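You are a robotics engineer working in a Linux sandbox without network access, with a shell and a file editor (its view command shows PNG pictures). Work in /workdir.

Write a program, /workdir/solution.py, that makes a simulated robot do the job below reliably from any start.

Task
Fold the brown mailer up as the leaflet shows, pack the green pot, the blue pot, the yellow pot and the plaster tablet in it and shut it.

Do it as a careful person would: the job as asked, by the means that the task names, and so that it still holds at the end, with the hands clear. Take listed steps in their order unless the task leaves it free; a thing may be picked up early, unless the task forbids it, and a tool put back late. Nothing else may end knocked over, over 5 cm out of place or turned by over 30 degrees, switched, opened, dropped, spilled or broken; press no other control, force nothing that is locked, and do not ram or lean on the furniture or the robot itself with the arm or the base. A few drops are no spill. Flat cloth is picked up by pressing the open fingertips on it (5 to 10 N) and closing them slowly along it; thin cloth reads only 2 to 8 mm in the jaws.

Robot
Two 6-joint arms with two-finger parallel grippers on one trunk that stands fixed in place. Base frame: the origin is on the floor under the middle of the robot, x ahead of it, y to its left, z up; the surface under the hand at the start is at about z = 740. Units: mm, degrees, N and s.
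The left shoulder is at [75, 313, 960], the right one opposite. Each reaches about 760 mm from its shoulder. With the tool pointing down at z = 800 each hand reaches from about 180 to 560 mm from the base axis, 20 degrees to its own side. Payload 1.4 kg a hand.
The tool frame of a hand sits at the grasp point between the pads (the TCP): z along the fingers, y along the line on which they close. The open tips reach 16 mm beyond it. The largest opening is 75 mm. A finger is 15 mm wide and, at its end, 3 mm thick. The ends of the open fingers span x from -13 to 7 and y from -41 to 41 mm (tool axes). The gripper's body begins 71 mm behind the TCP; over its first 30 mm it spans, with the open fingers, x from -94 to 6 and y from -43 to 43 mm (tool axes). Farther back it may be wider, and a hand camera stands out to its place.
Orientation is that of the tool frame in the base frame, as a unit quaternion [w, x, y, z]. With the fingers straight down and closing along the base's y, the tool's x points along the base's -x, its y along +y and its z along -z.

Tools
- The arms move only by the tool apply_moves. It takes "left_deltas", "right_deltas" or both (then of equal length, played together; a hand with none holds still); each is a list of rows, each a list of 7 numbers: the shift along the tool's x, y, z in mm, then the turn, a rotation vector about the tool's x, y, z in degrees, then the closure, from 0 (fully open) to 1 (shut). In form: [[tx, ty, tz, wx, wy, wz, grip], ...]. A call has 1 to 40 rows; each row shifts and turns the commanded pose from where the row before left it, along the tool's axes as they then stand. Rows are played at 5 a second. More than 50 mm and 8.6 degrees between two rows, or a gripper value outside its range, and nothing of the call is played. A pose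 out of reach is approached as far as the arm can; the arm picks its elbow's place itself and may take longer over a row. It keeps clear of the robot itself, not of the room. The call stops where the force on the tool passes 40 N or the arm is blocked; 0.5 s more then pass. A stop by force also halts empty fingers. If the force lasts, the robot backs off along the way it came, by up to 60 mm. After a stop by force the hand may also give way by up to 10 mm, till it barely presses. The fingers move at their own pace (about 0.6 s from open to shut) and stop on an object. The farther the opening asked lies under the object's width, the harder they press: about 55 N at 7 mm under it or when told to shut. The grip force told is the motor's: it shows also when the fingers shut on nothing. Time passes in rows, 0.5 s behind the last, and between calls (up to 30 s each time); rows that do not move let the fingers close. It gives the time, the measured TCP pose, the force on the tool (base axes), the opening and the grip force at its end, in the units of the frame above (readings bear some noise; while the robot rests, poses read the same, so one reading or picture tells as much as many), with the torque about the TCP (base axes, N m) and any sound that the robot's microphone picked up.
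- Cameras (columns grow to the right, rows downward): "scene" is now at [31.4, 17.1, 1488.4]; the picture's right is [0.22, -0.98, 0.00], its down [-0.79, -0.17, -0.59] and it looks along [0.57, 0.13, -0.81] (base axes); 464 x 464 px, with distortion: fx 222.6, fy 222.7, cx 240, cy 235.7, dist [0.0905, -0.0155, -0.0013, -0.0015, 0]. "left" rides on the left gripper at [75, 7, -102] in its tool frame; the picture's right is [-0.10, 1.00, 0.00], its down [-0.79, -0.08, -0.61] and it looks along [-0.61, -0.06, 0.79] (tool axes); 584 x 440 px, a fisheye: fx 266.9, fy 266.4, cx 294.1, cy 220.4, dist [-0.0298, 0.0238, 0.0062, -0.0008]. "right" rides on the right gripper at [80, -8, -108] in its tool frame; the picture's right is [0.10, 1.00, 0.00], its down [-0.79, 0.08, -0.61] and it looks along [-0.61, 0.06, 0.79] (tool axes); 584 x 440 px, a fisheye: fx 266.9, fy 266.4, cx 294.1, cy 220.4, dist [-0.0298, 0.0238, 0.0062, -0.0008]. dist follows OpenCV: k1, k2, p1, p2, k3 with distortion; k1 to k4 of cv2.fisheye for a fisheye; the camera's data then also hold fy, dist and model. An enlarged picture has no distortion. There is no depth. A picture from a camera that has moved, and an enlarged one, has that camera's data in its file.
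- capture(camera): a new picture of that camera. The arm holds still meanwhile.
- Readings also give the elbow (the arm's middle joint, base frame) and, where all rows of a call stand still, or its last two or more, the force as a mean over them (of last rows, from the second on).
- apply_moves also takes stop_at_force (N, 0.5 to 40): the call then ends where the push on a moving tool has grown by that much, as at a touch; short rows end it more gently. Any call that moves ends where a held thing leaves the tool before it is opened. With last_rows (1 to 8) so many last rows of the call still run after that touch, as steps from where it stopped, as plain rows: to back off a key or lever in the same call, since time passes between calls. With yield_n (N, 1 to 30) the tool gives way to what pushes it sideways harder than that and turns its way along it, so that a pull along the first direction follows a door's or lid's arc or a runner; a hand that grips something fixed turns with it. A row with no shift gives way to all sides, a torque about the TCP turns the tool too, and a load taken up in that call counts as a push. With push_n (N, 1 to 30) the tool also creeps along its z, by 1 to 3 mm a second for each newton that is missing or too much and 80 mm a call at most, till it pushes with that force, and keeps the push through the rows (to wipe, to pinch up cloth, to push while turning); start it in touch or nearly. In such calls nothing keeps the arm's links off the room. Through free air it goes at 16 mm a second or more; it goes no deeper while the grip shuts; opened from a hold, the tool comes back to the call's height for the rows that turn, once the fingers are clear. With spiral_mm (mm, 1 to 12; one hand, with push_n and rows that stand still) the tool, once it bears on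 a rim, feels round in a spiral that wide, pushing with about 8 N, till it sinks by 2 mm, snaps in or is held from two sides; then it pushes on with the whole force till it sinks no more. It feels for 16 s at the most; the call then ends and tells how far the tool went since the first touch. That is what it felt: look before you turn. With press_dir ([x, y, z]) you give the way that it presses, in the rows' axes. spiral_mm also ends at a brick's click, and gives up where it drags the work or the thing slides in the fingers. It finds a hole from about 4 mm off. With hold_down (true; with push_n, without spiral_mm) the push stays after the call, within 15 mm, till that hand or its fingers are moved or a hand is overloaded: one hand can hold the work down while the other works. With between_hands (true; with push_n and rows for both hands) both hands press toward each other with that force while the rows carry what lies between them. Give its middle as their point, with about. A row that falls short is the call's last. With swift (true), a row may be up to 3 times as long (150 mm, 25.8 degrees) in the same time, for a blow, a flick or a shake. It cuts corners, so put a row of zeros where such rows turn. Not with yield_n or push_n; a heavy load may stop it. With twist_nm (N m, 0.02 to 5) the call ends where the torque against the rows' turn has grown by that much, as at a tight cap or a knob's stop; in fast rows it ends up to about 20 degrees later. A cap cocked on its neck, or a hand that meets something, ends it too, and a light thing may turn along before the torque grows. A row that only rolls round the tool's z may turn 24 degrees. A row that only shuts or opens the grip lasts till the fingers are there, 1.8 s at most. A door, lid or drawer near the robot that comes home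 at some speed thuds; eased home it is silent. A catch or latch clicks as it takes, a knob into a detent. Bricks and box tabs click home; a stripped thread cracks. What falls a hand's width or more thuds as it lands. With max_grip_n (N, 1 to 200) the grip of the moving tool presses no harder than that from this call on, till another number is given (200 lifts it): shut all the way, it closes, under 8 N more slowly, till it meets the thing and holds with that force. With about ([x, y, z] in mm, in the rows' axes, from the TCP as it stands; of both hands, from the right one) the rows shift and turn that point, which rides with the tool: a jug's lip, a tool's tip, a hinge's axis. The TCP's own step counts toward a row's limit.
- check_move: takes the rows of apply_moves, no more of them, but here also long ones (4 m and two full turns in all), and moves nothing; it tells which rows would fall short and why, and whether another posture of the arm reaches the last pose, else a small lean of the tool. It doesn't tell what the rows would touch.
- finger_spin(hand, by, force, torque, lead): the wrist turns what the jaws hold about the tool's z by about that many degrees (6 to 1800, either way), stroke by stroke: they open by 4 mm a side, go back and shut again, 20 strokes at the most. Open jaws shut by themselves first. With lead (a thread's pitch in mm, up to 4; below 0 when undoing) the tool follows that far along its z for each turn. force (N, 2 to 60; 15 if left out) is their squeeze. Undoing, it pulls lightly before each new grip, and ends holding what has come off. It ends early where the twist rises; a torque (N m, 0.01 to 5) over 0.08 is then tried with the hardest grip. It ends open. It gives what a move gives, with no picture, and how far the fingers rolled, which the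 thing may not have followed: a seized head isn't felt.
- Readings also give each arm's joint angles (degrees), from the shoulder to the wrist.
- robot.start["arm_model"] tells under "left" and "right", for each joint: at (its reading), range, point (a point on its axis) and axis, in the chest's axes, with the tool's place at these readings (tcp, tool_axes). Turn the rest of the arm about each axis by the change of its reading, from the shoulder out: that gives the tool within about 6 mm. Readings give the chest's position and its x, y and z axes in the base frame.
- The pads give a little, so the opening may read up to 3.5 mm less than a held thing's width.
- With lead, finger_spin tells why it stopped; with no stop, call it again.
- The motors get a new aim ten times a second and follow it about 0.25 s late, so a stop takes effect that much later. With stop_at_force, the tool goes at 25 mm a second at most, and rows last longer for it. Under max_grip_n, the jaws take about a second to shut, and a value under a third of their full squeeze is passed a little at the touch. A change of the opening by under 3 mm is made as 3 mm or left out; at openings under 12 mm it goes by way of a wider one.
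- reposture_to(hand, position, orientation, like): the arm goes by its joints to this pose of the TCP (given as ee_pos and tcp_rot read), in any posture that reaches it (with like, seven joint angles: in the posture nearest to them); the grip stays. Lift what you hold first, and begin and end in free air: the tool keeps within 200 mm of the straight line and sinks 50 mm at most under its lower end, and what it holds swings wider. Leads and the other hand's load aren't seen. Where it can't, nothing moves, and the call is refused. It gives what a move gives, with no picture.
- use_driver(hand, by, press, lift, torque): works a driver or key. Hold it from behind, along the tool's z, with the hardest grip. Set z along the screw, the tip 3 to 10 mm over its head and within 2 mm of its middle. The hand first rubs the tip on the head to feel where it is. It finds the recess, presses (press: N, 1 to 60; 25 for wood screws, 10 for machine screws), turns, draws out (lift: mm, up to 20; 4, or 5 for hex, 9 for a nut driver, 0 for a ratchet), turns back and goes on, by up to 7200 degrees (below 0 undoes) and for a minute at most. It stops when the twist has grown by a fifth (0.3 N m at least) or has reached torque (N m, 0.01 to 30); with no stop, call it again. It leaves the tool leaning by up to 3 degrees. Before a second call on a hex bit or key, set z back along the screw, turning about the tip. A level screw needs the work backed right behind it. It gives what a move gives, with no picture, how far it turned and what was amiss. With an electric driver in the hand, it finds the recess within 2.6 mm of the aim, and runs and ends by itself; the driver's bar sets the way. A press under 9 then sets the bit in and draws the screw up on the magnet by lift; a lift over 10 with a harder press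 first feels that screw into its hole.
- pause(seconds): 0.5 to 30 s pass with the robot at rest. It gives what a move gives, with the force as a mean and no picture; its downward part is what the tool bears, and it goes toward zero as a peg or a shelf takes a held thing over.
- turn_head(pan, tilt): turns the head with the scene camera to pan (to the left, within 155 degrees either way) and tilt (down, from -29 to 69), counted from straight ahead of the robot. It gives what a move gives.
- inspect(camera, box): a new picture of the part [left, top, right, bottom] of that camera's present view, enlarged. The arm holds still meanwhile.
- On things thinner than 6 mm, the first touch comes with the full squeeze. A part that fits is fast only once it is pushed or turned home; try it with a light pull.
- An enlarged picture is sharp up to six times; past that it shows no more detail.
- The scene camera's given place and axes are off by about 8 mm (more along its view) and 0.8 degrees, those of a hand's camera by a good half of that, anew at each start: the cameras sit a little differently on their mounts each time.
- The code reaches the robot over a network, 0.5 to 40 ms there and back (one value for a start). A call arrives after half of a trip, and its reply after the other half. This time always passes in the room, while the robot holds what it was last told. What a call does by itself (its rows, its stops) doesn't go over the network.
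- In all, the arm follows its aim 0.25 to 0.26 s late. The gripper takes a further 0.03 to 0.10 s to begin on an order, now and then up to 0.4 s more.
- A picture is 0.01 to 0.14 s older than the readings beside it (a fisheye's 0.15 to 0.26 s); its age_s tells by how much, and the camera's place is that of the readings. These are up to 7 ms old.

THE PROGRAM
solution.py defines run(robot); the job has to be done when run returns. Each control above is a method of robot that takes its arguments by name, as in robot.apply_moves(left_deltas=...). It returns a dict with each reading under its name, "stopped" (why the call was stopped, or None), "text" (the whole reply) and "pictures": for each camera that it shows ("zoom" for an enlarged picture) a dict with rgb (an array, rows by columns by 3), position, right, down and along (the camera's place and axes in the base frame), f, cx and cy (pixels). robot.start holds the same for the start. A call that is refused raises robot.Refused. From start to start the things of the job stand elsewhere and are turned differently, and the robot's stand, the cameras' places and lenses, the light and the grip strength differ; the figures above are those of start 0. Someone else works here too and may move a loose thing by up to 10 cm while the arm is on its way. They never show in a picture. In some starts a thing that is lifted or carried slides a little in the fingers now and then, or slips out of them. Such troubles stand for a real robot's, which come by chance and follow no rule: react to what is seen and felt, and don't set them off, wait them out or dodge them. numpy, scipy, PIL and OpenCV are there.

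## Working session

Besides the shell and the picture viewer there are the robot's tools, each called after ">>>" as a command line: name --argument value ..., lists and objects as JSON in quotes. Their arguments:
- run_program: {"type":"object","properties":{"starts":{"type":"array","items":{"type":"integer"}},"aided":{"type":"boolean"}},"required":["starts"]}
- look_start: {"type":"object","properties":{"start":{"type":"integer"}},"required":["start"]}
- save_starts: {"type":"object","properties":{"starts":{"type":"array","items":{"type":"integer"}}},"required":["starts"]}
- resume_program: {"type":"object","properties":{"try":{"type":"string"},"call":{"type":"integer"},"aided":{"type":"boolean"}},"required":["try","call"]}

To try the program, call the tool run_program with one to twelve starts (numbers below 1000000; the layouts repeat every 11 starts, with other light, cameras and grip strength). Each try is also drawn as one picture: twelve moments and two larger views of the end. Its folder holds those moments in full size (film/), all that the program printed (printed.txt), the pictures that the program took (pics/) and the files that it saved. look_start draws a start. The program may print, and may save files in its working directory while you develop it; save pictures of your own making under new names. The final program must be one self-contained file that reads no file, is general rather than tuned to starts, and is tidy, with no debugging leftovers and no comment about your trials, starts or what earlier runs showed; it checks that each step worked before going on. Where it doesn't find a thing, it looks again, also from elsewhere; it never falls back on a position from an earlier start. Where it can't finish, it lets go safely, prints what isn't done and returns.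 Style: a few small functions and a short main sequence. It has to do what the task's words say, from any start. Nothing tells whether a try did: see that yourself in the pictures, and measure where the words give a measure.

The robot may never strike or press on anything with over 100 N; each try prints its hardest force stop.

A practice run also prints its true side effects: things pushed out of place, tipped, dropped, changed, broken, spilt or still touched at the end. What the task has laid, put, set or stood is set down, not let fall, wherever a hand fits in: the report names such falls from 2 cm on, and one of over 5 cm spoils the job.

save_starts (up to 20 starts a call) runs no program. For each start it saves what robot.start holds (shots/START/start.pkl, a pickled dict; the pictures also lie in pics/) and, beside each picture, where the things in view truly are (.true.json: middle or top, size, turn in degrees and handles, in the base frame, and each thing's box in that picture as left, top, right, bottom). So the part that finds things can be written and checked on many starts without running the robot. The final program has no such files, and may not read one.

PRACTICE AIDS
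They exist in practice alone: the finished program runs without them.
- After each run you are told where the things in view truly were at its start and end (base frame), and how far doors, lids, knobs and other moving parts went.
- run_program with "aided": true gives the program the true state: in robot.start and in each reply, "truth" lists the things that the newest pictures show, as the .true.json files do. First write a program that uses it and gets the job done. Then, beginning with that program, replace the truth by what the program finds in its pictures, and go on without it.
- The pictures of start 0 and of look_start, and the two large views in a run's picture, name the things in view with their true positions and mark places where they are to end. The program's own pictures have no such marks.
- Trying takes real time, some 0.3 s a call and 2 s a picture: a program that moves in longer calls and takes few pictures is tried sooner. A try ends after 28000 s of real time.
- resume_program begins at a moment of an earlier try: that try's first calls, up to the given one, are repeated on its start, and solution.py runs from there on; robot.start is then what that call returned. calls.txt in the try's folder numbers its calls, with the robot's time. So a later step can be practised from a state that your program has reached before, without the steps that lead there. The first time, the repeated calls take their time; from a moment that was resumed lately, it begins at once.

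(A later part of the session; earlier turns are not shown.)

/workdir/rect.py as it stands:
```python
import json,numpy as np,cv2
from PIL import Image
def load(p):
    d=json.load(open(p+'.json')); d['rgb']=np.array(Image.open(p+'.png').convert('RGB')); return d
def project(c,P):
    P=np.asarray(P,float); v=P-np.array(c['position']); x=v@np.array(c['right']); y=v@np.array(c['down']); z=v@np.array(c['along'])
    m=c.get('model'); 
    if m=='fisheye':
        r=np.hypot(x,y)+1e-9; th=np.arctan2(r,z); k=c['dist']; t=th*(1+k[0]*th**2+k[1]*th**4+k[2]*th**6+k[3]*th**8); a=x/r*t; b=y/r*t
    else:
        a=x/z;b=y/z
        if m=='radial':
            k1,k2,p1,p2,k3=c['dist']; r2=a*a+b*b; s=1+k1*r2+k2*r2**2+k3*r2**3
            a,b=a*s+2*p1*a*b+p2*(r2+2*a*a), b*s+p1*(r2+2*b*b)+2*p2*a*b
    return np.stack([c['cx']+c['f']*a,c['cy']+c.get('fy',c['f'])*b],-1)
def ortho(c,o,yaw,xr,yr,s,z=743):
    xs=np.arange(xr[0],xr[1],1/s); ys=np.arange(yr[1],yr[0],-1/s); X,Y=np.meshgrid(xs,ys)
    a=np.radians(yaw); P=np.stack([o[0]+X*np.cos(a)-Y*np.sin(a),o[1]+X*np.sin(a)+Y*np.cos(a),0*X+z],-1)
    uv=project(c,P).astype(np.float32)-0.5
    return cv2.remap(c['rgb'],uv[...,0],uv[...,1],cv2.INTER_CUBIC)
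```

View /workdir/all_scene.png

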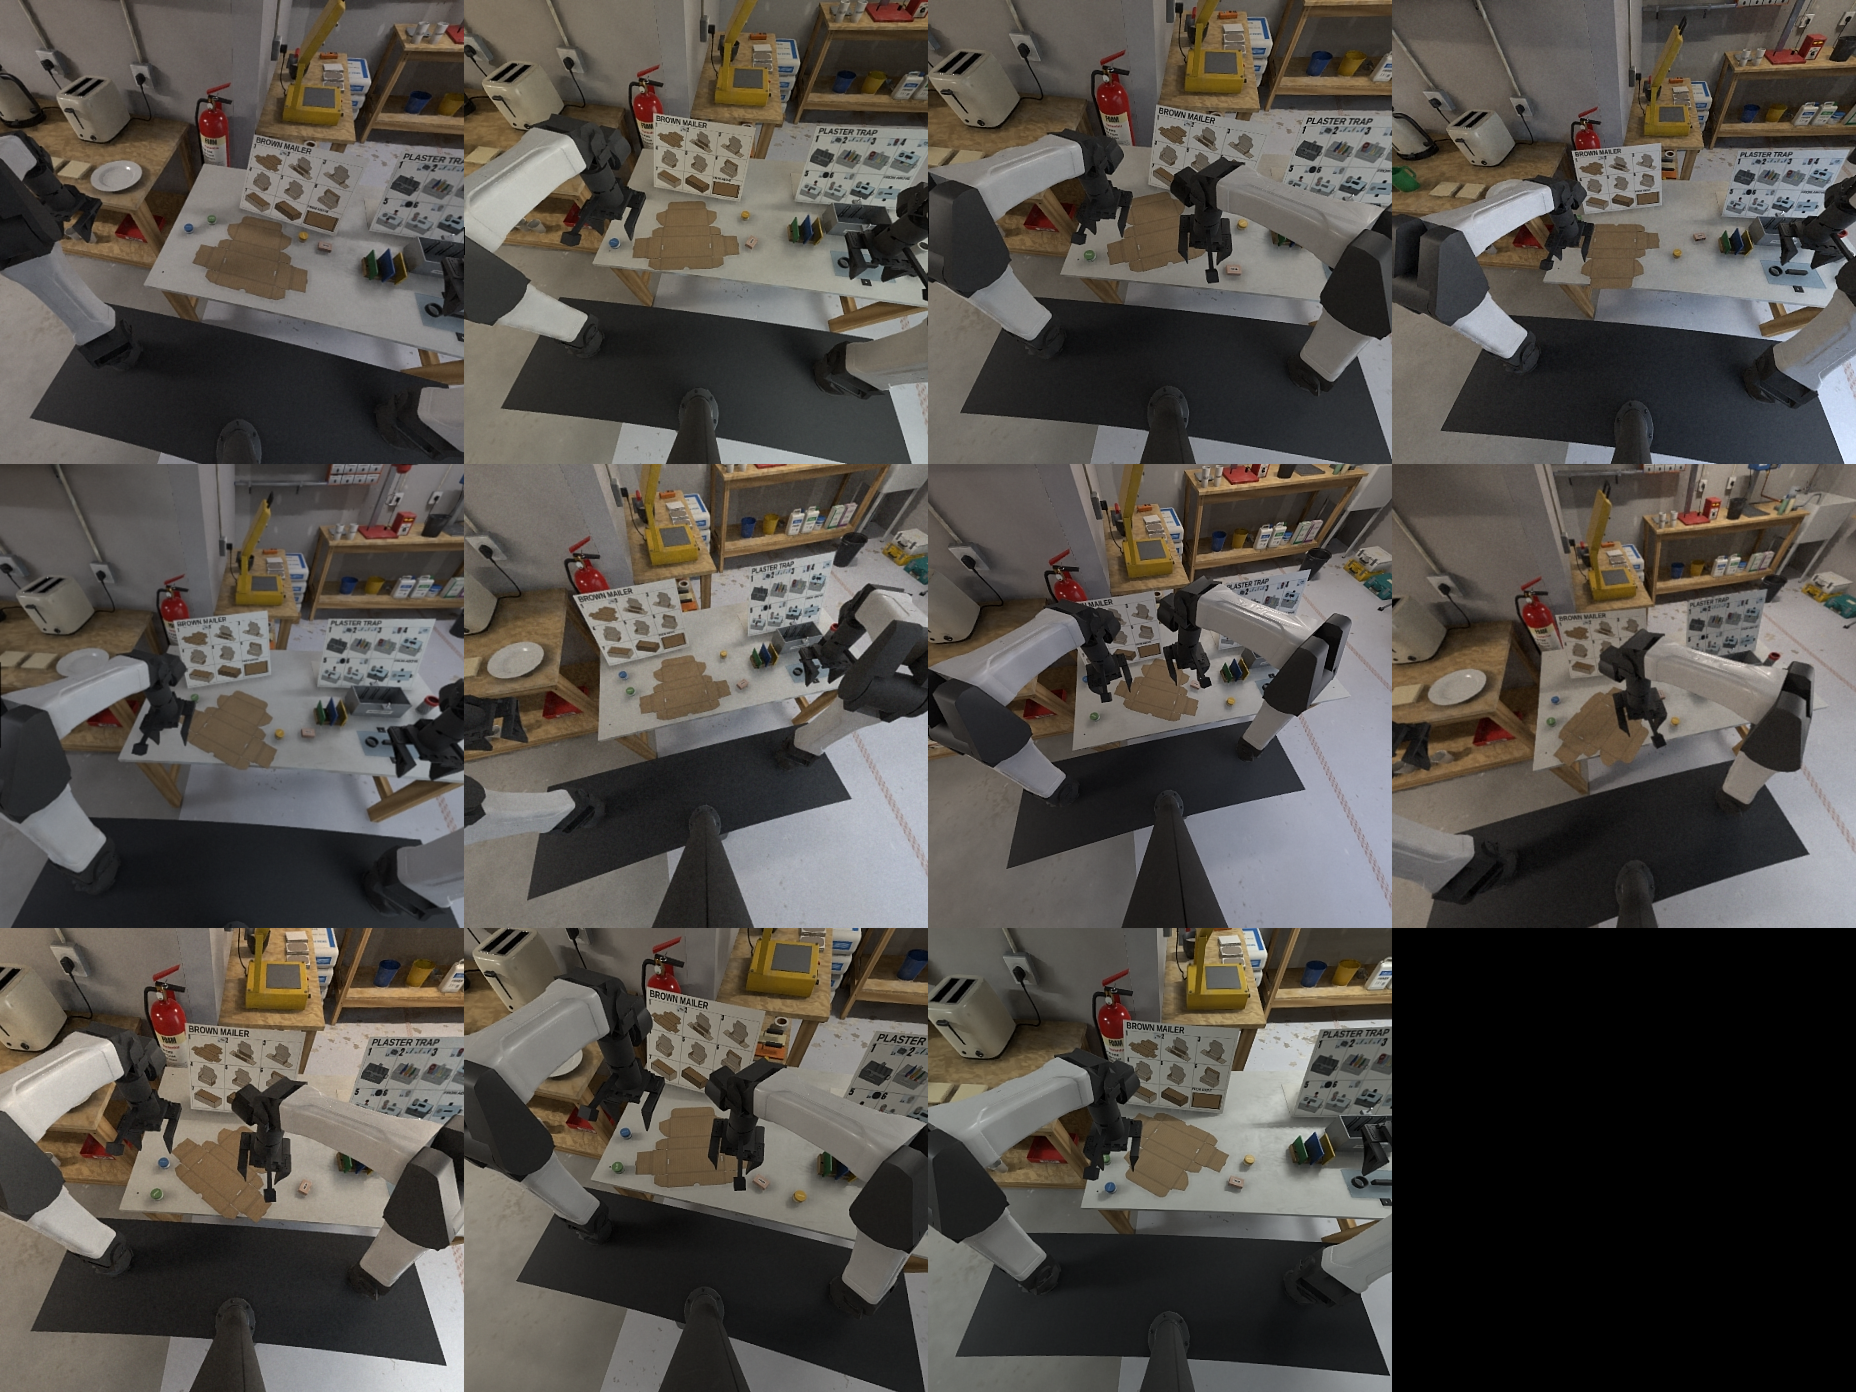

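```bash
cd /workdir; ls; cat lib.py dev.py
```

```text
__pycache__
all_scene.png
clear.py
dev.py
dry.py
exp_front.py
guard.pkl
kin.py
lib.py
log.pkl
m.png
mont.py
pics
rect.py
runs
shots
showlog.py
solution.py
start0
stiff.pkl
t1.py
t2.py
t3.py
import numpy as np, time, pickle, os
from scipy.spatial.transform import Rotation as Ro
np.set_printoptions(precision=1,suppress=True,linewidth=200)
def quat(q): return Ro.from_quat([q[1],q[2],q[3],q[0]]).as_matrix()
def rv(v): return Ro.from_rotvec(np.radians(v)).as_matrix()
def logr(R): return np.degrees(Ro.from_matrix(R).as_rotvec())
DOWN=np.diag([-1.,1,-1])
class Bot:
    def __init__(s,robot):
        s.r=robot; s.last=robot.start
        s.p={h:np.array(s.last[h+'_ee_pos'],float) for h in ('left','right')}
        s.R={h:quat(s.last[h+'_tcp_rot']) for h in s.p}
        s.g={h:0. for h in s.p}
        from kin import Kin
        st=pickle.load(open('/workdir/shots/0/start.pkl','rb')); s.k={h:Kin(st,h) for h in s.p}
    def q(s,h): return np.array(s.last[h+'_joint angles'])[[0,1,3,4,5,6]]
    def goj(s,h,p,R,g=None,**kw):
        g=s.g[h] if g is None else g; k=s.k[h]
        q0=k.ik(s.p[h],s.R[h],s.q(h))[0]; q1,e,m=k.ik(np.array(p,float),R,q0)
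        assert e<1 and m>0,(q1,e,m)
        n=int(np.abs(q1-q0).max()/5)+1
        way=[(*k.fk(q0+(q1-q0)*i/n)[:2],g) for i in range(1,n)]+[(np.array(p,float),R,g)]
        return s.path(h,way,astep=8.5,**kw)
    def path(s,h,way,step=40,astep=7,**kw):
        rows,s.p[h],s.R[h]=s.rows(h,way,step,astep); s.g[h]=way[-1][2]
        for i in range(0,len(rows),40):
            s.last=s.r.apply_moves(**{h+'_deltas':[[float(x) for x in r] for r in rows[i:i+40]]},**kw)
        s.show(h)
        return s.last
    def pos(s,h): return np.array(s.last[h+'_ee_pos'])
    def rot(s,h): return quat(s.last[h+'_tcp_rot'])
    def rows(s,h,way,step=40,astep=7):
        p,R=s.p[h],s.R[h]; out=[]
        for q,Q,g in way:
            n=int(max(1,np.ceil(np.linalg.norm(q-p)/step),np.ceil(np.linalg.norm(logr(R.T@Q))/astep)))
            w=logr(R.T@Q)/n; d=(q-p)/n
            for i in range(n):
                out.append([*(R.T@d),*w,g]); R=R@rv(w)
            p=q
        return out,p,R
    def go(s,h,p=None,R=None,g=None,step=40,**kw):
        p=s.p[h] if p is None else np.array(p,float); R=s.R[h] if R is None else R; g=s.g[h] if g is None else g
        rows,s.p[h],s.R[h]=s.rows(h,[(p,R,g)],step); s.g[h]=g
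        for i in range(0,len(rows),40):
            s.last=s.r.apply_moves(**{h+'_deltas':[[float(x) for x in r] for r in rows[i:i+40]]},**kw)
        s.show(h)
        return s.last
    def show(s,h):
        l=s.last
        print(h,'t',l['clock'],'cmd',s.p[h],'err',s.pos(h)-s.p[h],logr(s.rot(h)@s.R[h].T),'F',np.array(l[h+'_ft_force']),'w',l[h+'_grip_width'],'q',l[h+'_joint angles'],l['stopped'] or '')
def unit(v): v=np.array(v,float); return v/np.linalg.norm(v)
def tool(z,x):
    z=unit(z); x=np.array(x,float); x=unit(x-z*(x@z)); return np.array([x,np.cross(z,x),z]).T
from rect import project
def zoom(b,cam,P,half,robot=None):
    c=b.r.capture(camera=cam)['pictures'][cam]
    u=np.clip(project(c,P),half,np.array(c['rgb'].shape[1::-1])-half); r=b.r.inspect(camera=cam,box=[float(u[0]-half),float(u[1]-half*c['rgb'].shape[0]/c['rgb'].shape[1]),float(u[0]+half),float(u[1]+half*c['rgb'].shape[0]/c['rgb'].shape[1])]); return r
def angles(r):
    return {t['name'][13:].replace('left ','L').replace('right ','R').replace(' wall',''):t['now'] for t in r.get('truth',[]) if 'now' in t and t['name'].startswith('brown')}
class Frame:
    def __init__(s,x,y,yaw): s.o=np.array([x,y,740.]); s.R=rv([0,0,yaw])
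    def __call__(s,*p): return s.o+s.R@np.array(p,float).ravel()
    def tool(s,z,x): return s.R@tool(z,x)
    def inv(s,p): return s.R.T@(p-s.o)
def truthframe(r):
    t=[t for t in r['truth'] if t['name']=='brown mailer'][0]; return Frame(*t['centre'][:2],t['yaw'])
from lib import *
import atexit
def sph(lean,az):
    "direction `lean` degrees off straight down, toward azimuth az in the mailer frame (0=+u, 90=+v)"
    l,a=np.radians([lean,az]); return np.array([np.sin(l)*np.cos(a),np.sin(l)*np.sin(a),-np.cos(l)])
KP=np.array([80,80,80,10,10,10.]); FRIC=np.array([.25,.8,.65,.6,.5,.3])
class Dev(Bot):
    def __init__(s,robot):
        super().__init__(robot); s.M=truthframe(robot.start) if any(t['name']=='brown mailer' for t in robot.start['truth']) else None
        s.log=[]; s.want={}; s.qd={}; s.dirn={h:np.zeros(6) for h in s.p}; s.side={'left':0,'right':0}; s.A={}
        for h in s.p: s.g[h]=float(np.clip(1-s.last[h+'_grip_width']/75,0,1))
    def show(s,h):
        l=s.last; s.log.append((h,s.p[h].copy(),s.R[h].copy(),s.q(h),l[h+'_ft_force'],l[h+'_wrist_torque'])); s.A.update(angles(l))
        if l['stopped']: print('STOP',l['stopped'][:150])
        for k in l:
            if 'out of reach' in k: print('SHORT',k[:5],l[k][:120]); s.p[h]=s.pos(h); s.R[h]=s.rot(h); s.short=True
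    def save(s): pickle.dump(s.log,open('log.pkl','wb'))
    def off(s,h,g=None): 
        g=s.g[h] if g is None else g
        return np.array([1,s.side[h]*37.5*(1-g),16])
    def tip(s,h): return s.M.inv(s.pos(h)+s.rot(h)@s.off(h))
    def pose(s,h,p,R,g):
        R=s.M.R@R; return s.M(*p)-R@s.off(h,g),R,g
    def J(s,h,p,R,g=None,**k):
        g=s.g[h] if g is None else g; return s.goj(h,*s.pose(h,p,R,g),**k)
    def T(s,h,p,R=None,g=None,step=15,**k):
        g=s.g[h] if g is None else g; R=s.M.R.T@s.R[h] if R is None else R
        return s.path(h,[s.pose(h,p,R,g)],step=step,**k)
    def P(s,h,way,step=15,**k): return s.path(h,[s.pose(h,p,R,s.g[h] if g is None else g) for p,R,g in way],step=step,**k)
    def aim(s,h,p,R,g,F,q,fr=1):
        k=s.k[h]; P,Q,g=s.pose(h,p,R,g); q1,e,m=k.ik(P,Q,q); assert e<1 and m>0,(h,p,q1,e,m)
        d=q1-q; s.dirn[h]=np.where(np.abs(d)>.15,np.sign(d),s.dirn[h])
        F=s.M.R@np.array(F,float); J=k.jac(q1); J[:3]/=1000
        dq=np.degrees(J.T@np.r_[F,np.cross(Q@s.off(h,g)/1000,F)]/KP)+fr*FRIC*s.dirn[h]
        return q1,(*k.fk(q1+dq)[:2],g)
    def W(s,h,way,step=15,astep=7,fr=.8,**kw):
        "way: (tip,R,g,F); None keeps the last"
        q=s.qd.get(h); q=s.q(h) if q is None else q; out=[]
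        for w in way:
            w=list(w)+[None]*(4-len(w)); o=s.want.get(h)
            p,R,g,F=[a if a is not None else o[i] for i,a in enumerate(w[:3])]+[w[3] if w[3] is not None else (0,0,0)]
            q,c=s.aim(h,p,R,g,F,q,fr); out.append(c); s.want[h]=(np.array(p,float),R,g,F)
        s.qd[h]=q; return s.path(h,out,step=step,astep=astep,**kw)
    def G(s,h,p,R,g=None,**k):
        g=s.g[h] if g is None else g; r=s.J(h,p,R,g,**k); s.want[h]=(np.array(p,float),R,g,(0,0,0)); s.qd[h]=s.k[h].ik(s.p[h],s.R[h],s.q(h))[0]; return r
    def see(s,cam='scene',box=None):
        r=s.r.inspect(camera=cam,box=box) if box else s.r.capture(camera=cam); s.A.update(angles(r)); s.last=r if 'left_ee_pos' in r else s.last; return r
    def sync(s,r=None):
        try: s.M=truthframe(r or s.last)
        except IndexError: print('no truth frame')
    def box(s):
        t=[t for t in s.last.get('truth',[]) if t['name']=='brown mailer']
        return f" box{np.round(s.M.inv(np.array(t[0]['centre']))).astype(int)} yaw{t[0]['yaw']} tilt{t[0].get('tilt')}" if t else ''
    def sb(s,h,*names): return f"tip{np.round(s.tip(h)).astype(int)} {[round(s.A.get(n,-99)) for n in names]}"+s.box()
    def st(s,h,*names):
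        try: m=truthframe(s.last); d=s.M.inv(m.o); d[2]=logr(s.M.R.T@m.R)[2]
        except IndexError: d=None
        return f"tip{np.round(s.tip(h)).astype(int)} {[round(s.A.get(n,-99)) for n in names]}"+(f" moved{d}" if d is not None and np.abs(d).max()>1.5 else '')
def spin(a): return [np.cos(np.radians(a)),np.sin(np.radians(a)),0]
```

```bash
cd /workdir; cat kin.py dry.py clear.py solution.py; nproc; free -g
```

```text
import numpy as np,pickle
from scipy.spatial.transform import Rotation as Ro
J=[0,1,3,4,5,6]
def rot(a,t):
    K=np.array([[0,-a[2],a[1]],[a[2],0,-a[0]],[-a[1],a[0],0]]); return np.eye(3)+np.sin(t)*K+(1-np.cos(t))*K@K
class Kin:
    def __init__(s,start,h):
        m=start['arm_model'][h]; c=np.array(start['chest position'])
        s.q0=np.array(m['at'])[J]; s.pt=np.array(m['point'])[J]+c; s.ax=np.array(m['axis'])[J]; s.ax/=np.linalg.norm(s.ax,axis=1)[:,None]
        s.lim=np.array(m['range'])[J]; s.tcp=np.array(m['tcp'])+c; s.R0=Ro.from_matrix(np.array(m['tool_axes']).T).as_matrix()
    def fk(s,q):
        R=np.eye(3);t=np.zeros(3);pts=[];axs=[]
        for i in range(6):
            pts.append(R@s.pt[i]+t); axs.append(R@s.ax[i])
            Q=rot(s.ax[i],np.radians(q[i]-s.q0[i])); t=t+R@(s.pt[i]-Q@s.pt[i]); R=R@Q
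        return R@s.tcp+t,R@s.R0,np.array(pts),np.array(axs)
    def jac(s,q):
        p,R,pts,axs=s.fk(q); return np.vstack([np.cross(axs,p-pts).T,axs.T])
    def ik(s,p,R,q=None,n=60):
        q=np.array([20,35,80,50,90,0.]) if q is None else np.array(q,float)
        for i in range(n):
            a,A,pts,axs=s.fk(q); e=np.r_[p-a,200*Ro.from_matrix(R@A.T).as_rotvec()]
            if np.linalg.norm(e)<0.05: break
            Jm=np.vstack([np.cross(axs,a-pts).T,200*axs.T])
            d=np.degrees(np.linalg.solve(Jm.T@Jm+25*np.eye(6),Jm.T@e)); q=q+d*min(1,20/np.abs(d).max())
            q[:5]=np.clip(q[:5],s.lim[:5,0],s.lim[:5,1])
        q[5]=(q[5]+180)%360-180
        return q,np.linalg.norm(e),np.minimum(q-s.lim[:,0],s.lim[:,1]-q).min()
"""Kinematic dry run of solution.py: joint margins, table clearance and hand-hand clearance."""
import sys,json,pickle,runpy,numpy as np
from scipy.spatial.distance import cdist
from scipy.spatial.transform import Rotation as Ro
from kin import Kin
def finger_pts(w):
    P=[]
    for z,x0,t in [(16,-4,2),(8,-9,4),(0,-15,6),(-10,-24,9),(-20,-36,13),(-30,-50,18),(-40,-70,23),(-48,-92,25),(-58,-94,25),(-70,-94,25)]:
        for x in np.linspace(x0,6,int((6-x0)/12)+2):
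            for s in(-1,1):
                for y in(w/2,w/2+t): P.append([x,s*y,z])
    return np.array(P)
def box(x,y,z,st=14):
    g=[np.linspace(a,b,int((b-a)/st)+2) for a,b in(x,y,z)]; P=np.stack(np.meshgrid(*g),-1).reshape(-1,3)
    return P[np.any([(P[:,i]==g[i][0])|(P[:,i]==g[i][-1]) for i in range(3)],0)]
BODY=np.vstack([box((-94,6),(-43,43),(-90,-62)),box((-82,-8),(-36,36),(-150,-90)),box((58,104),(-24,24),(-135,-95)),box((0,60),(-8,8),(-140,-125))])
def hand(p,R,w): return np.vstack([finger_pts(w),BODY])@R.T+p
def envelope(p,R,w,pts):
    F=finger_pts(w); H=hand(p,R,w); A=[np.linspace(pts[i],pts[i+1],n) for i,n in((1,8),(2,14),(3,6),(4,4))]
    return np.vstack([H]+A),np.r_[np.full(len(F),7.),np.where(BODY[:,0]>7,7.,14.),np.full(28,54.),np.full(4,25.)]
PART=['fin']*len(finger_pts(0))+['cam' if x>7 else 'body' for x in BODY[:,0]]+['upper']*8+['fore']*14+['w1']*6+['w2']*4
class Refused(Exception): pass
class Fake:
    Refused=Refused
    def __init__(s,n,start=None):
        st=pickle.load(open(f'/workdir/shots/{n}/start.pkl','rb')); s.k={h:Kin(st,h) for h in('left','right')}
        s.start=start or st; s.start.setdefault('truth',json.load(open(f'/workdir/shots/{n}/pics/000_scene.true.json'))['things']+[dict(name='brown mailer '+x,now=0) for x in ('front wall','back wall','lid')])
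        s.q={h:np.array(s.start[h+'_joint angles'])[[0,1,3,4,5,6]] for h in s.k}
        s.p={h:s.k[h].fk(s.q[h])[0] for h in s.k}; s.R={h:s.k[h].fk(s.q[h])[1] for h in s.k}; s.w={h:75. for h in s.k}; s.n=0; s.t=0
    def reply(s,**k):
        r=dict(s.start); r['clock']=round(s.t,1)
        for h in s.k:
            q=Ro.from_matrix(s.R[h]).as_quat(); r[h+'_ee_pos']=s.p[h].tolist(); r[h+'_tcp_rot']=[q[3],*q[:3]]; r[h+'_joint angles']=np.insert(s.q[h],2,0).round(1).tolist(); r[h+'_grip_width']=s.w[h]
        r['pictures']=dict(r['pictures'],zoom=r['pictures']['scene']); return r
    def cloud(s,h):
        P,r=envelope(s.p[h],s.R[h],s.w[h],s.k[h].fk(s.q[h])[2]); return P+[0,0,max(0,740-P[:,2].min())],r
    def apply_moves(s,left_deltas=None,right_deltas=None,**k):
        s.n+=1; D={h:d for h,d in(('left',left_deltas),('right',right_deltas)) if d}; n=len(list(D.values())[0]); assert n<=40; s.t+=.2*n+.5
        bad={}
        for i in range(n):
            for h,d in D.items():
                r=np.array(d[i]); assert np.linalg.norm(r[:3])<=50 and np.linalg.norm(r[3:6])<=8.6,r
                s.p[h]=s.p[h]+s.R[h]@r[:3]; s.R[h]=s.R[h]@Ro.from_rotvec(np.radians(r[3:6])).as_matrix(); s.w[h]=75*(1-r[6])
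                s.q[h],e,m=s.k[h].ik(s.p[h],s.R[h],s.q[h])
                if e>1 or m<3: bad[h+' joints']=(s.q[h].round().tolist(),round(e))
                P=s.cloud(h)[0]; tipz=(s.p[h][2]+(s.R[h]@np.array([[0,0],[s.w[h]/2,-s.w[h]/2],[16,16]]))[2]).min()
                H=hand(s.p[h],s.R[h],s.w[h]); body=H[((H-s.p[h])@s.R[h][:,2])<-25][:,2].min()+max(0,740-tipz)
                if body<748: bad[h+' body z']=round(body-740)
            (A,a),(B,b)=s.cloud('left'),s.cloud('right'); D2=cdist(A,B)-a[:,None]-b; d=D2.min(); ia,ib=divmod(D2.argmin(),len(B))
            if d<0: bad['gap']=min(bad.get('gap',(99,)),(round(d),PART[ia],PART[ib],i))
            for h in D:
                P,r=s.cloud(h); e=(np.linalg.norm(np.maximum(0,np.maximum([-60,-380,880]-P,P-[130,380,925])),axis=1)-np.minimum(r,45))[np.array(PART)!='upper'].min()
                if e<0: bad[h+' plate']=round(e)
        if bad: print('!! call',s.n,bad)
        return s.reply()
    def __getattr__(s,name):
        def f(**k): s.n+=1; return s.reply()
        return f
if __name__=='__main__':
    import io,contextlib
    f=Fake(int(sys.argv[1])); out=io.StringIO()
    try:
        with contextlib.redirect_stdout(out): runpy.run_path(sys.argv[2] if len(sys.argv)>2 else 'solution.py')['run'](f)
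    finally:
        print('\n'.join(l for l in out.getvalue().split('\n') if l.startswith('!!'))); print('calls',f.n,'time',round(f.t))
"""Static clearance tools in the mailer frame."""
import pickle,numpy as np
from scipy.spatial import cKDTree
from lib import *
from dev import sph
from scipy.spatial.distance import cdist
from dry import envelope,hand,finger_pts,BODY
from kin import Kin
ST=pickle.load(open('/workdir/shots/0/start.pkl','rb')); K={h:Kin(ST,h) for h in('left','right')}
def conf(h,M,tip,R,w=0,side=0):
    "returns dict with hand cloud, arm cloud (base frame), joints, error, margin"
    R=M.R@R; p=M(*tip)-R@np.array([1,side*w/2,16]); k=K[h]
    q0=np.array([np.degrees(np.arctan2(p[1]-k.pt[0][1],p[0]-k.pt[0][0])),35,80,50,90,0.])
    q,e,m=k.ik(p,R,q0); pts=k.fk(q)[2]
    A=np.vstack([np.linspace(pts[i],pts[i+1],8) for i in(1,2,3,4)])
    return dict(E=envelope(p,R,w,pts),H=hand(p,R,w),A=A,q=q,e=e,m=m if e<1 else -e)
def gap(a,b,r=40):
    t=cKDTree(a['H']); u=cKDTree(b['H'])
    return dict(hh=t.query(b['H'])[0].min(),ha=t.query(b['A'])[0].min()-r,ah=u.query(a['A'])[0].min()-r,aa=cKDTree(a['A']).query(b['A'])[0].min()-2*r)
def rnd(d): return {k:round(v) for k,v in d.items()}
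def egap(a,b):
    (A,r),(B,s)=a['E'],b['E']; return (cdist(A,B)-r[:,None]-s).min()
from dev import spin
import sys,os; sys.path.insert(0,'/workdir')
from dev import *
def run(robot):
    b=Dev(robot); L,R='left','right'
    RL=tool(sph(30,5),spin(255))
    b.G(L,(-28,80,70),RL,1); b.W(L,[((-28,80,10),)]); b.W(L,[((-28,80,0),)],step=4); b.W(L,[((-28,80,2),None,None,(0,0,-30))]); print('holder',b.tip(L),b.last['left_ft_force'],b.box())
    def RR(tilt,roll,yaw=0): return rv([0,0,yaw])@rv([tilt,0,0])@rv([0,roll,0])@tool([0,0,-1],[1,0,0])
    b.side[R]=-np.sign(RR(12,0)[2,1]); U=65
    b.G(R,(U+30,-112,60),RR(12,10),.15); b.see(R)
    for tilt,roll,yaw in ((5,0,0),(12,0,0),(20,0,0),(8,20,0),(8,0,-20),(3,10,-35)):
        b.sync(); Q=RR(tilt,roll,yaw)
        b.W(R,[((U,-110,30),Q,.15),((U,-110,8),)]); b.W(R,[((U,-110,0),None,None,(0,0,-3))],step=4); z0=b.tip(R)[2]
        b.W(R,[((U,-100,z0),None,None,(0,0,-3)),((U,-100,z0),None,None,(0,6,-3))],step=8); t=b.tip(R); out=f'{tilt,roll,yaw} z0 {z0:.1f} v {t[1]:.1f}'
        for z in(0,3,6,10,15,22):
            b.W(R,[((U,t[1],z0+z),None,None,(0,6,.5))],step=8); out+=f' | {b.tip(R)[1]:.0f},{b.tip(R)[2]:.0f}:{b.A["back"]:.1f}'
        print(out,b.box()); b.W(R,[((U,-110,40),)])
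    b.save()
2
               total        used        free      shared  buff/cache   available
Mem:               3           0           3           0           0           3
Swap:              0           0           0
```

View /workdir/start0/pics/000_scene.png

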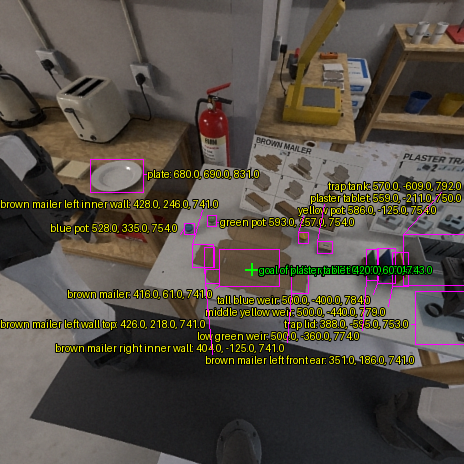

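```bash
cd /workdir; python3 -c "
import json
d=json.load(open('shots/0/pics/000_scene.true.json'))
for t in d['things']: print({k:v for k,v in t.items() if k not in('box',)})
"; ls runs/022_start0 runs/022_start0/film; cat rect.py; ls pics
```

```text
{'name': 'brown mailer', 'centre': [416.0, 61.0, 741.0], 'size': [206.0, 98.0, 3.0], 'yaw': -94.0, 'tilt': 0, 'foot_top_z': [740.0, 743.0]}
{'name': 'green pot', 'centre': [593.0, 257.0, 754.0], 'size': [36.0, 36.0, 28.0], 'yaw': 108.0, 'tilt': 0, 'foot_top_z': [740.0, 768.0]}
{'name': 'brown mailer inside', 'top': [420.0, 60.0, 743.0], 'size': [162.0, 71.0], 'yaw': -94.0}
{'name': 'blue pot', 'centre': [528.0, 335.0, 754.0], 'size': [36.0, 36.0, 28.0], 'yaw': 101.0, 'tilt': 0, 'foot_top_z': [740.0, 768.0]}
{'name': 'yellow pot', 'centre': [586.0, -125.0, 754.0], 'size': [36.0, 36.0, 28.0], 'yaw': 15.0, 'tilt': 0, 'foot_top_z': [740.0, 768.0]}
{'name': 'plaster tablet', 'centre': [559.0, -211.0, 750.0], 'size': [48.0, 32.0, 20.0], 'yaw': -95.0, 'tilt': 0, 'foot_top_z': [740.0, 760.0]}
{'name': 'tall blue weir', 'centre': [500.0, -400.0, 784.0], 'size': [5.0, 94.0, 76.0], 'yaw': -90.0, 'tilt': 0, 'foot_top_z': [746.0, 822.0]}
{'name': 'middle yellow weir', 'centre': [500.0, -440.0, 779.0], 'size': [5.0, 94.0, 66.0], 'yaw': -90.0, 'tilt': 0, 'foot_top_z': [746.0, 812.0]}
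{'name': 'trap lid', 'centre': [388.0, -595.0, 753.0], 'size': [194.0, 152.0, 27.0], 'yaw': -90.0, 'tilt': 0, 'foot_top_z': [740.0, 767.0]}
{'name': 'low green weir', 'centre': [500.0, -360.0, 774.0], 'size': [5.0, 94.0, 56.0], 'yaw': -90.0, 'tilt': 0, 'foot_top_z': [746.0, 802.0]}
{'name': 'trap tank', 'centre': [570.0, -609.0, 792.0], 'size': [221.0, 152.0, 104.0], 'yaw': -90.0, 'tilt': 0, 'foot_top_z': [740.0, 844.0]}
{'name': 'brown mailer left inner wall', 'centre': [428.0, 246.0, 741.0], 'handles': [[429.0, 263.0, 741.0]], 'moves': 'turns', 'axis': [1.0, -0.07, 0.0], 'pivot': [426.0, 221.0, 741.0], 'now': 0.0, 'shut_open': [90.0, 0.0]}
{'name': 'brown mailer right inner wall', 'centre': [404.0, -125.0, 741.0], 'handles': [[403.0, -142.0, 741.0]], 'moves': 'turns', 'axis': [-1.0, 0.07, 0.0], 'pivot': [405.0, -100.0, 741.0], 'now': 0.0, 'shut_open': [90.0, 0.0]}
{'name': 'brown mailer left wall top', 'centre': [426.0, 218.0, 741.0], 'moves': 'turns', 'axis': [1.0, -0.07, 0.0], 'pivot': [426.0, 215.0, 741.0], 'now': 0.0, 'shut_open': [90.0, 0.0]}
{'name': 'plate', 'centre': [680.0, 690.0, 831.0], 'size': [200.0, 200.0, 22.0], 'yaw': 90.0, 'tilt': 0, 'foot_top_z': [820.0, 842.0]}
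{'name': 'brown mailer left front ear', 'centre': [351.0, 186.0, 741.0], 'handles': [[356.0, 202.0, 741.0]], 'moves': 'turns', 'axis': [1.0, -0.07, 0.0], 'pivot': [347.0, 165.0, 741.0], 'now': -0.0, 'shut_open': [90.0, 0.0]}
runs/022_start0:
calls.txt
film
film.png
log.pkl
pics
printed.txt
solution.py

runs/022_start0/film:
00_0s.png
01_5s.png
02_16s.png
03_21s.png
04_27s.png
05_38s.png
06_44s.png
07_56s.png
08_62s.png
09_67s.png
10_78s.png
11_83s.png
import json,numpy as np,cv2
from PIL import Image
def load(p):
    d=json.load(open(p+'.json')); d['rgb']=np.array(Image.open(p+'.png').convert('RGB')); return d
def project(c,P):
    P=np.asarray(P,float); v=P-np.array(c['position']); x=v@np.array(c['right']); y=v@np.array(c['down']); z=v@np.array(c['along'])
    m=c.get('model'); 
    if m=='fisheye':
        r=np.hypot(x,y)+1e-9; th=np.arctan2(r,z); k=c['dist']; t=th*(1+k[0]*th**2+k[1]*th**4+k[2]*th**6+k[3]*th**8); a=x/r*t; b=y/r*t
    else:
        a=x/z;b=y/z
        if m=='radial':
            k1,k2,p1,p2,k3=c['dist']; r2=a*a+b*b; s=1+k1*r2+k2*r2**2+k3*r2**3
            a,b=a*s+2*p1*a*b+p2*(r2+2*a*a), b*s+p1*(r2+2*b*b)+2*p2*a*b
    return np.stack([c['cx']+c['f']*a,c['cy']+c.get('fy',c['f'])*b],-1)
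def ortho(c,o,yaw,xr,yr,s,z=743):
    xs=np.arange(xr[0],xr[1],1/s); ys=np.arange(yr[1],yr[0],-1/s); X,Y=np.meshgrid(xs,ys)
    a=np.radians(yaw); P=np.stack([o[0]+X*np.cos(a)-Y*np.sin(a),o[1]+X*np.sin(a)+Y*np.cos(a),0*X+z],-1)
    uv=project(c,P).astype(np.float32)-0.5
    return cv2.remap(c['rgb'],uv[...,0],uv[...,1],cv2.INTER_CUBIC)
```

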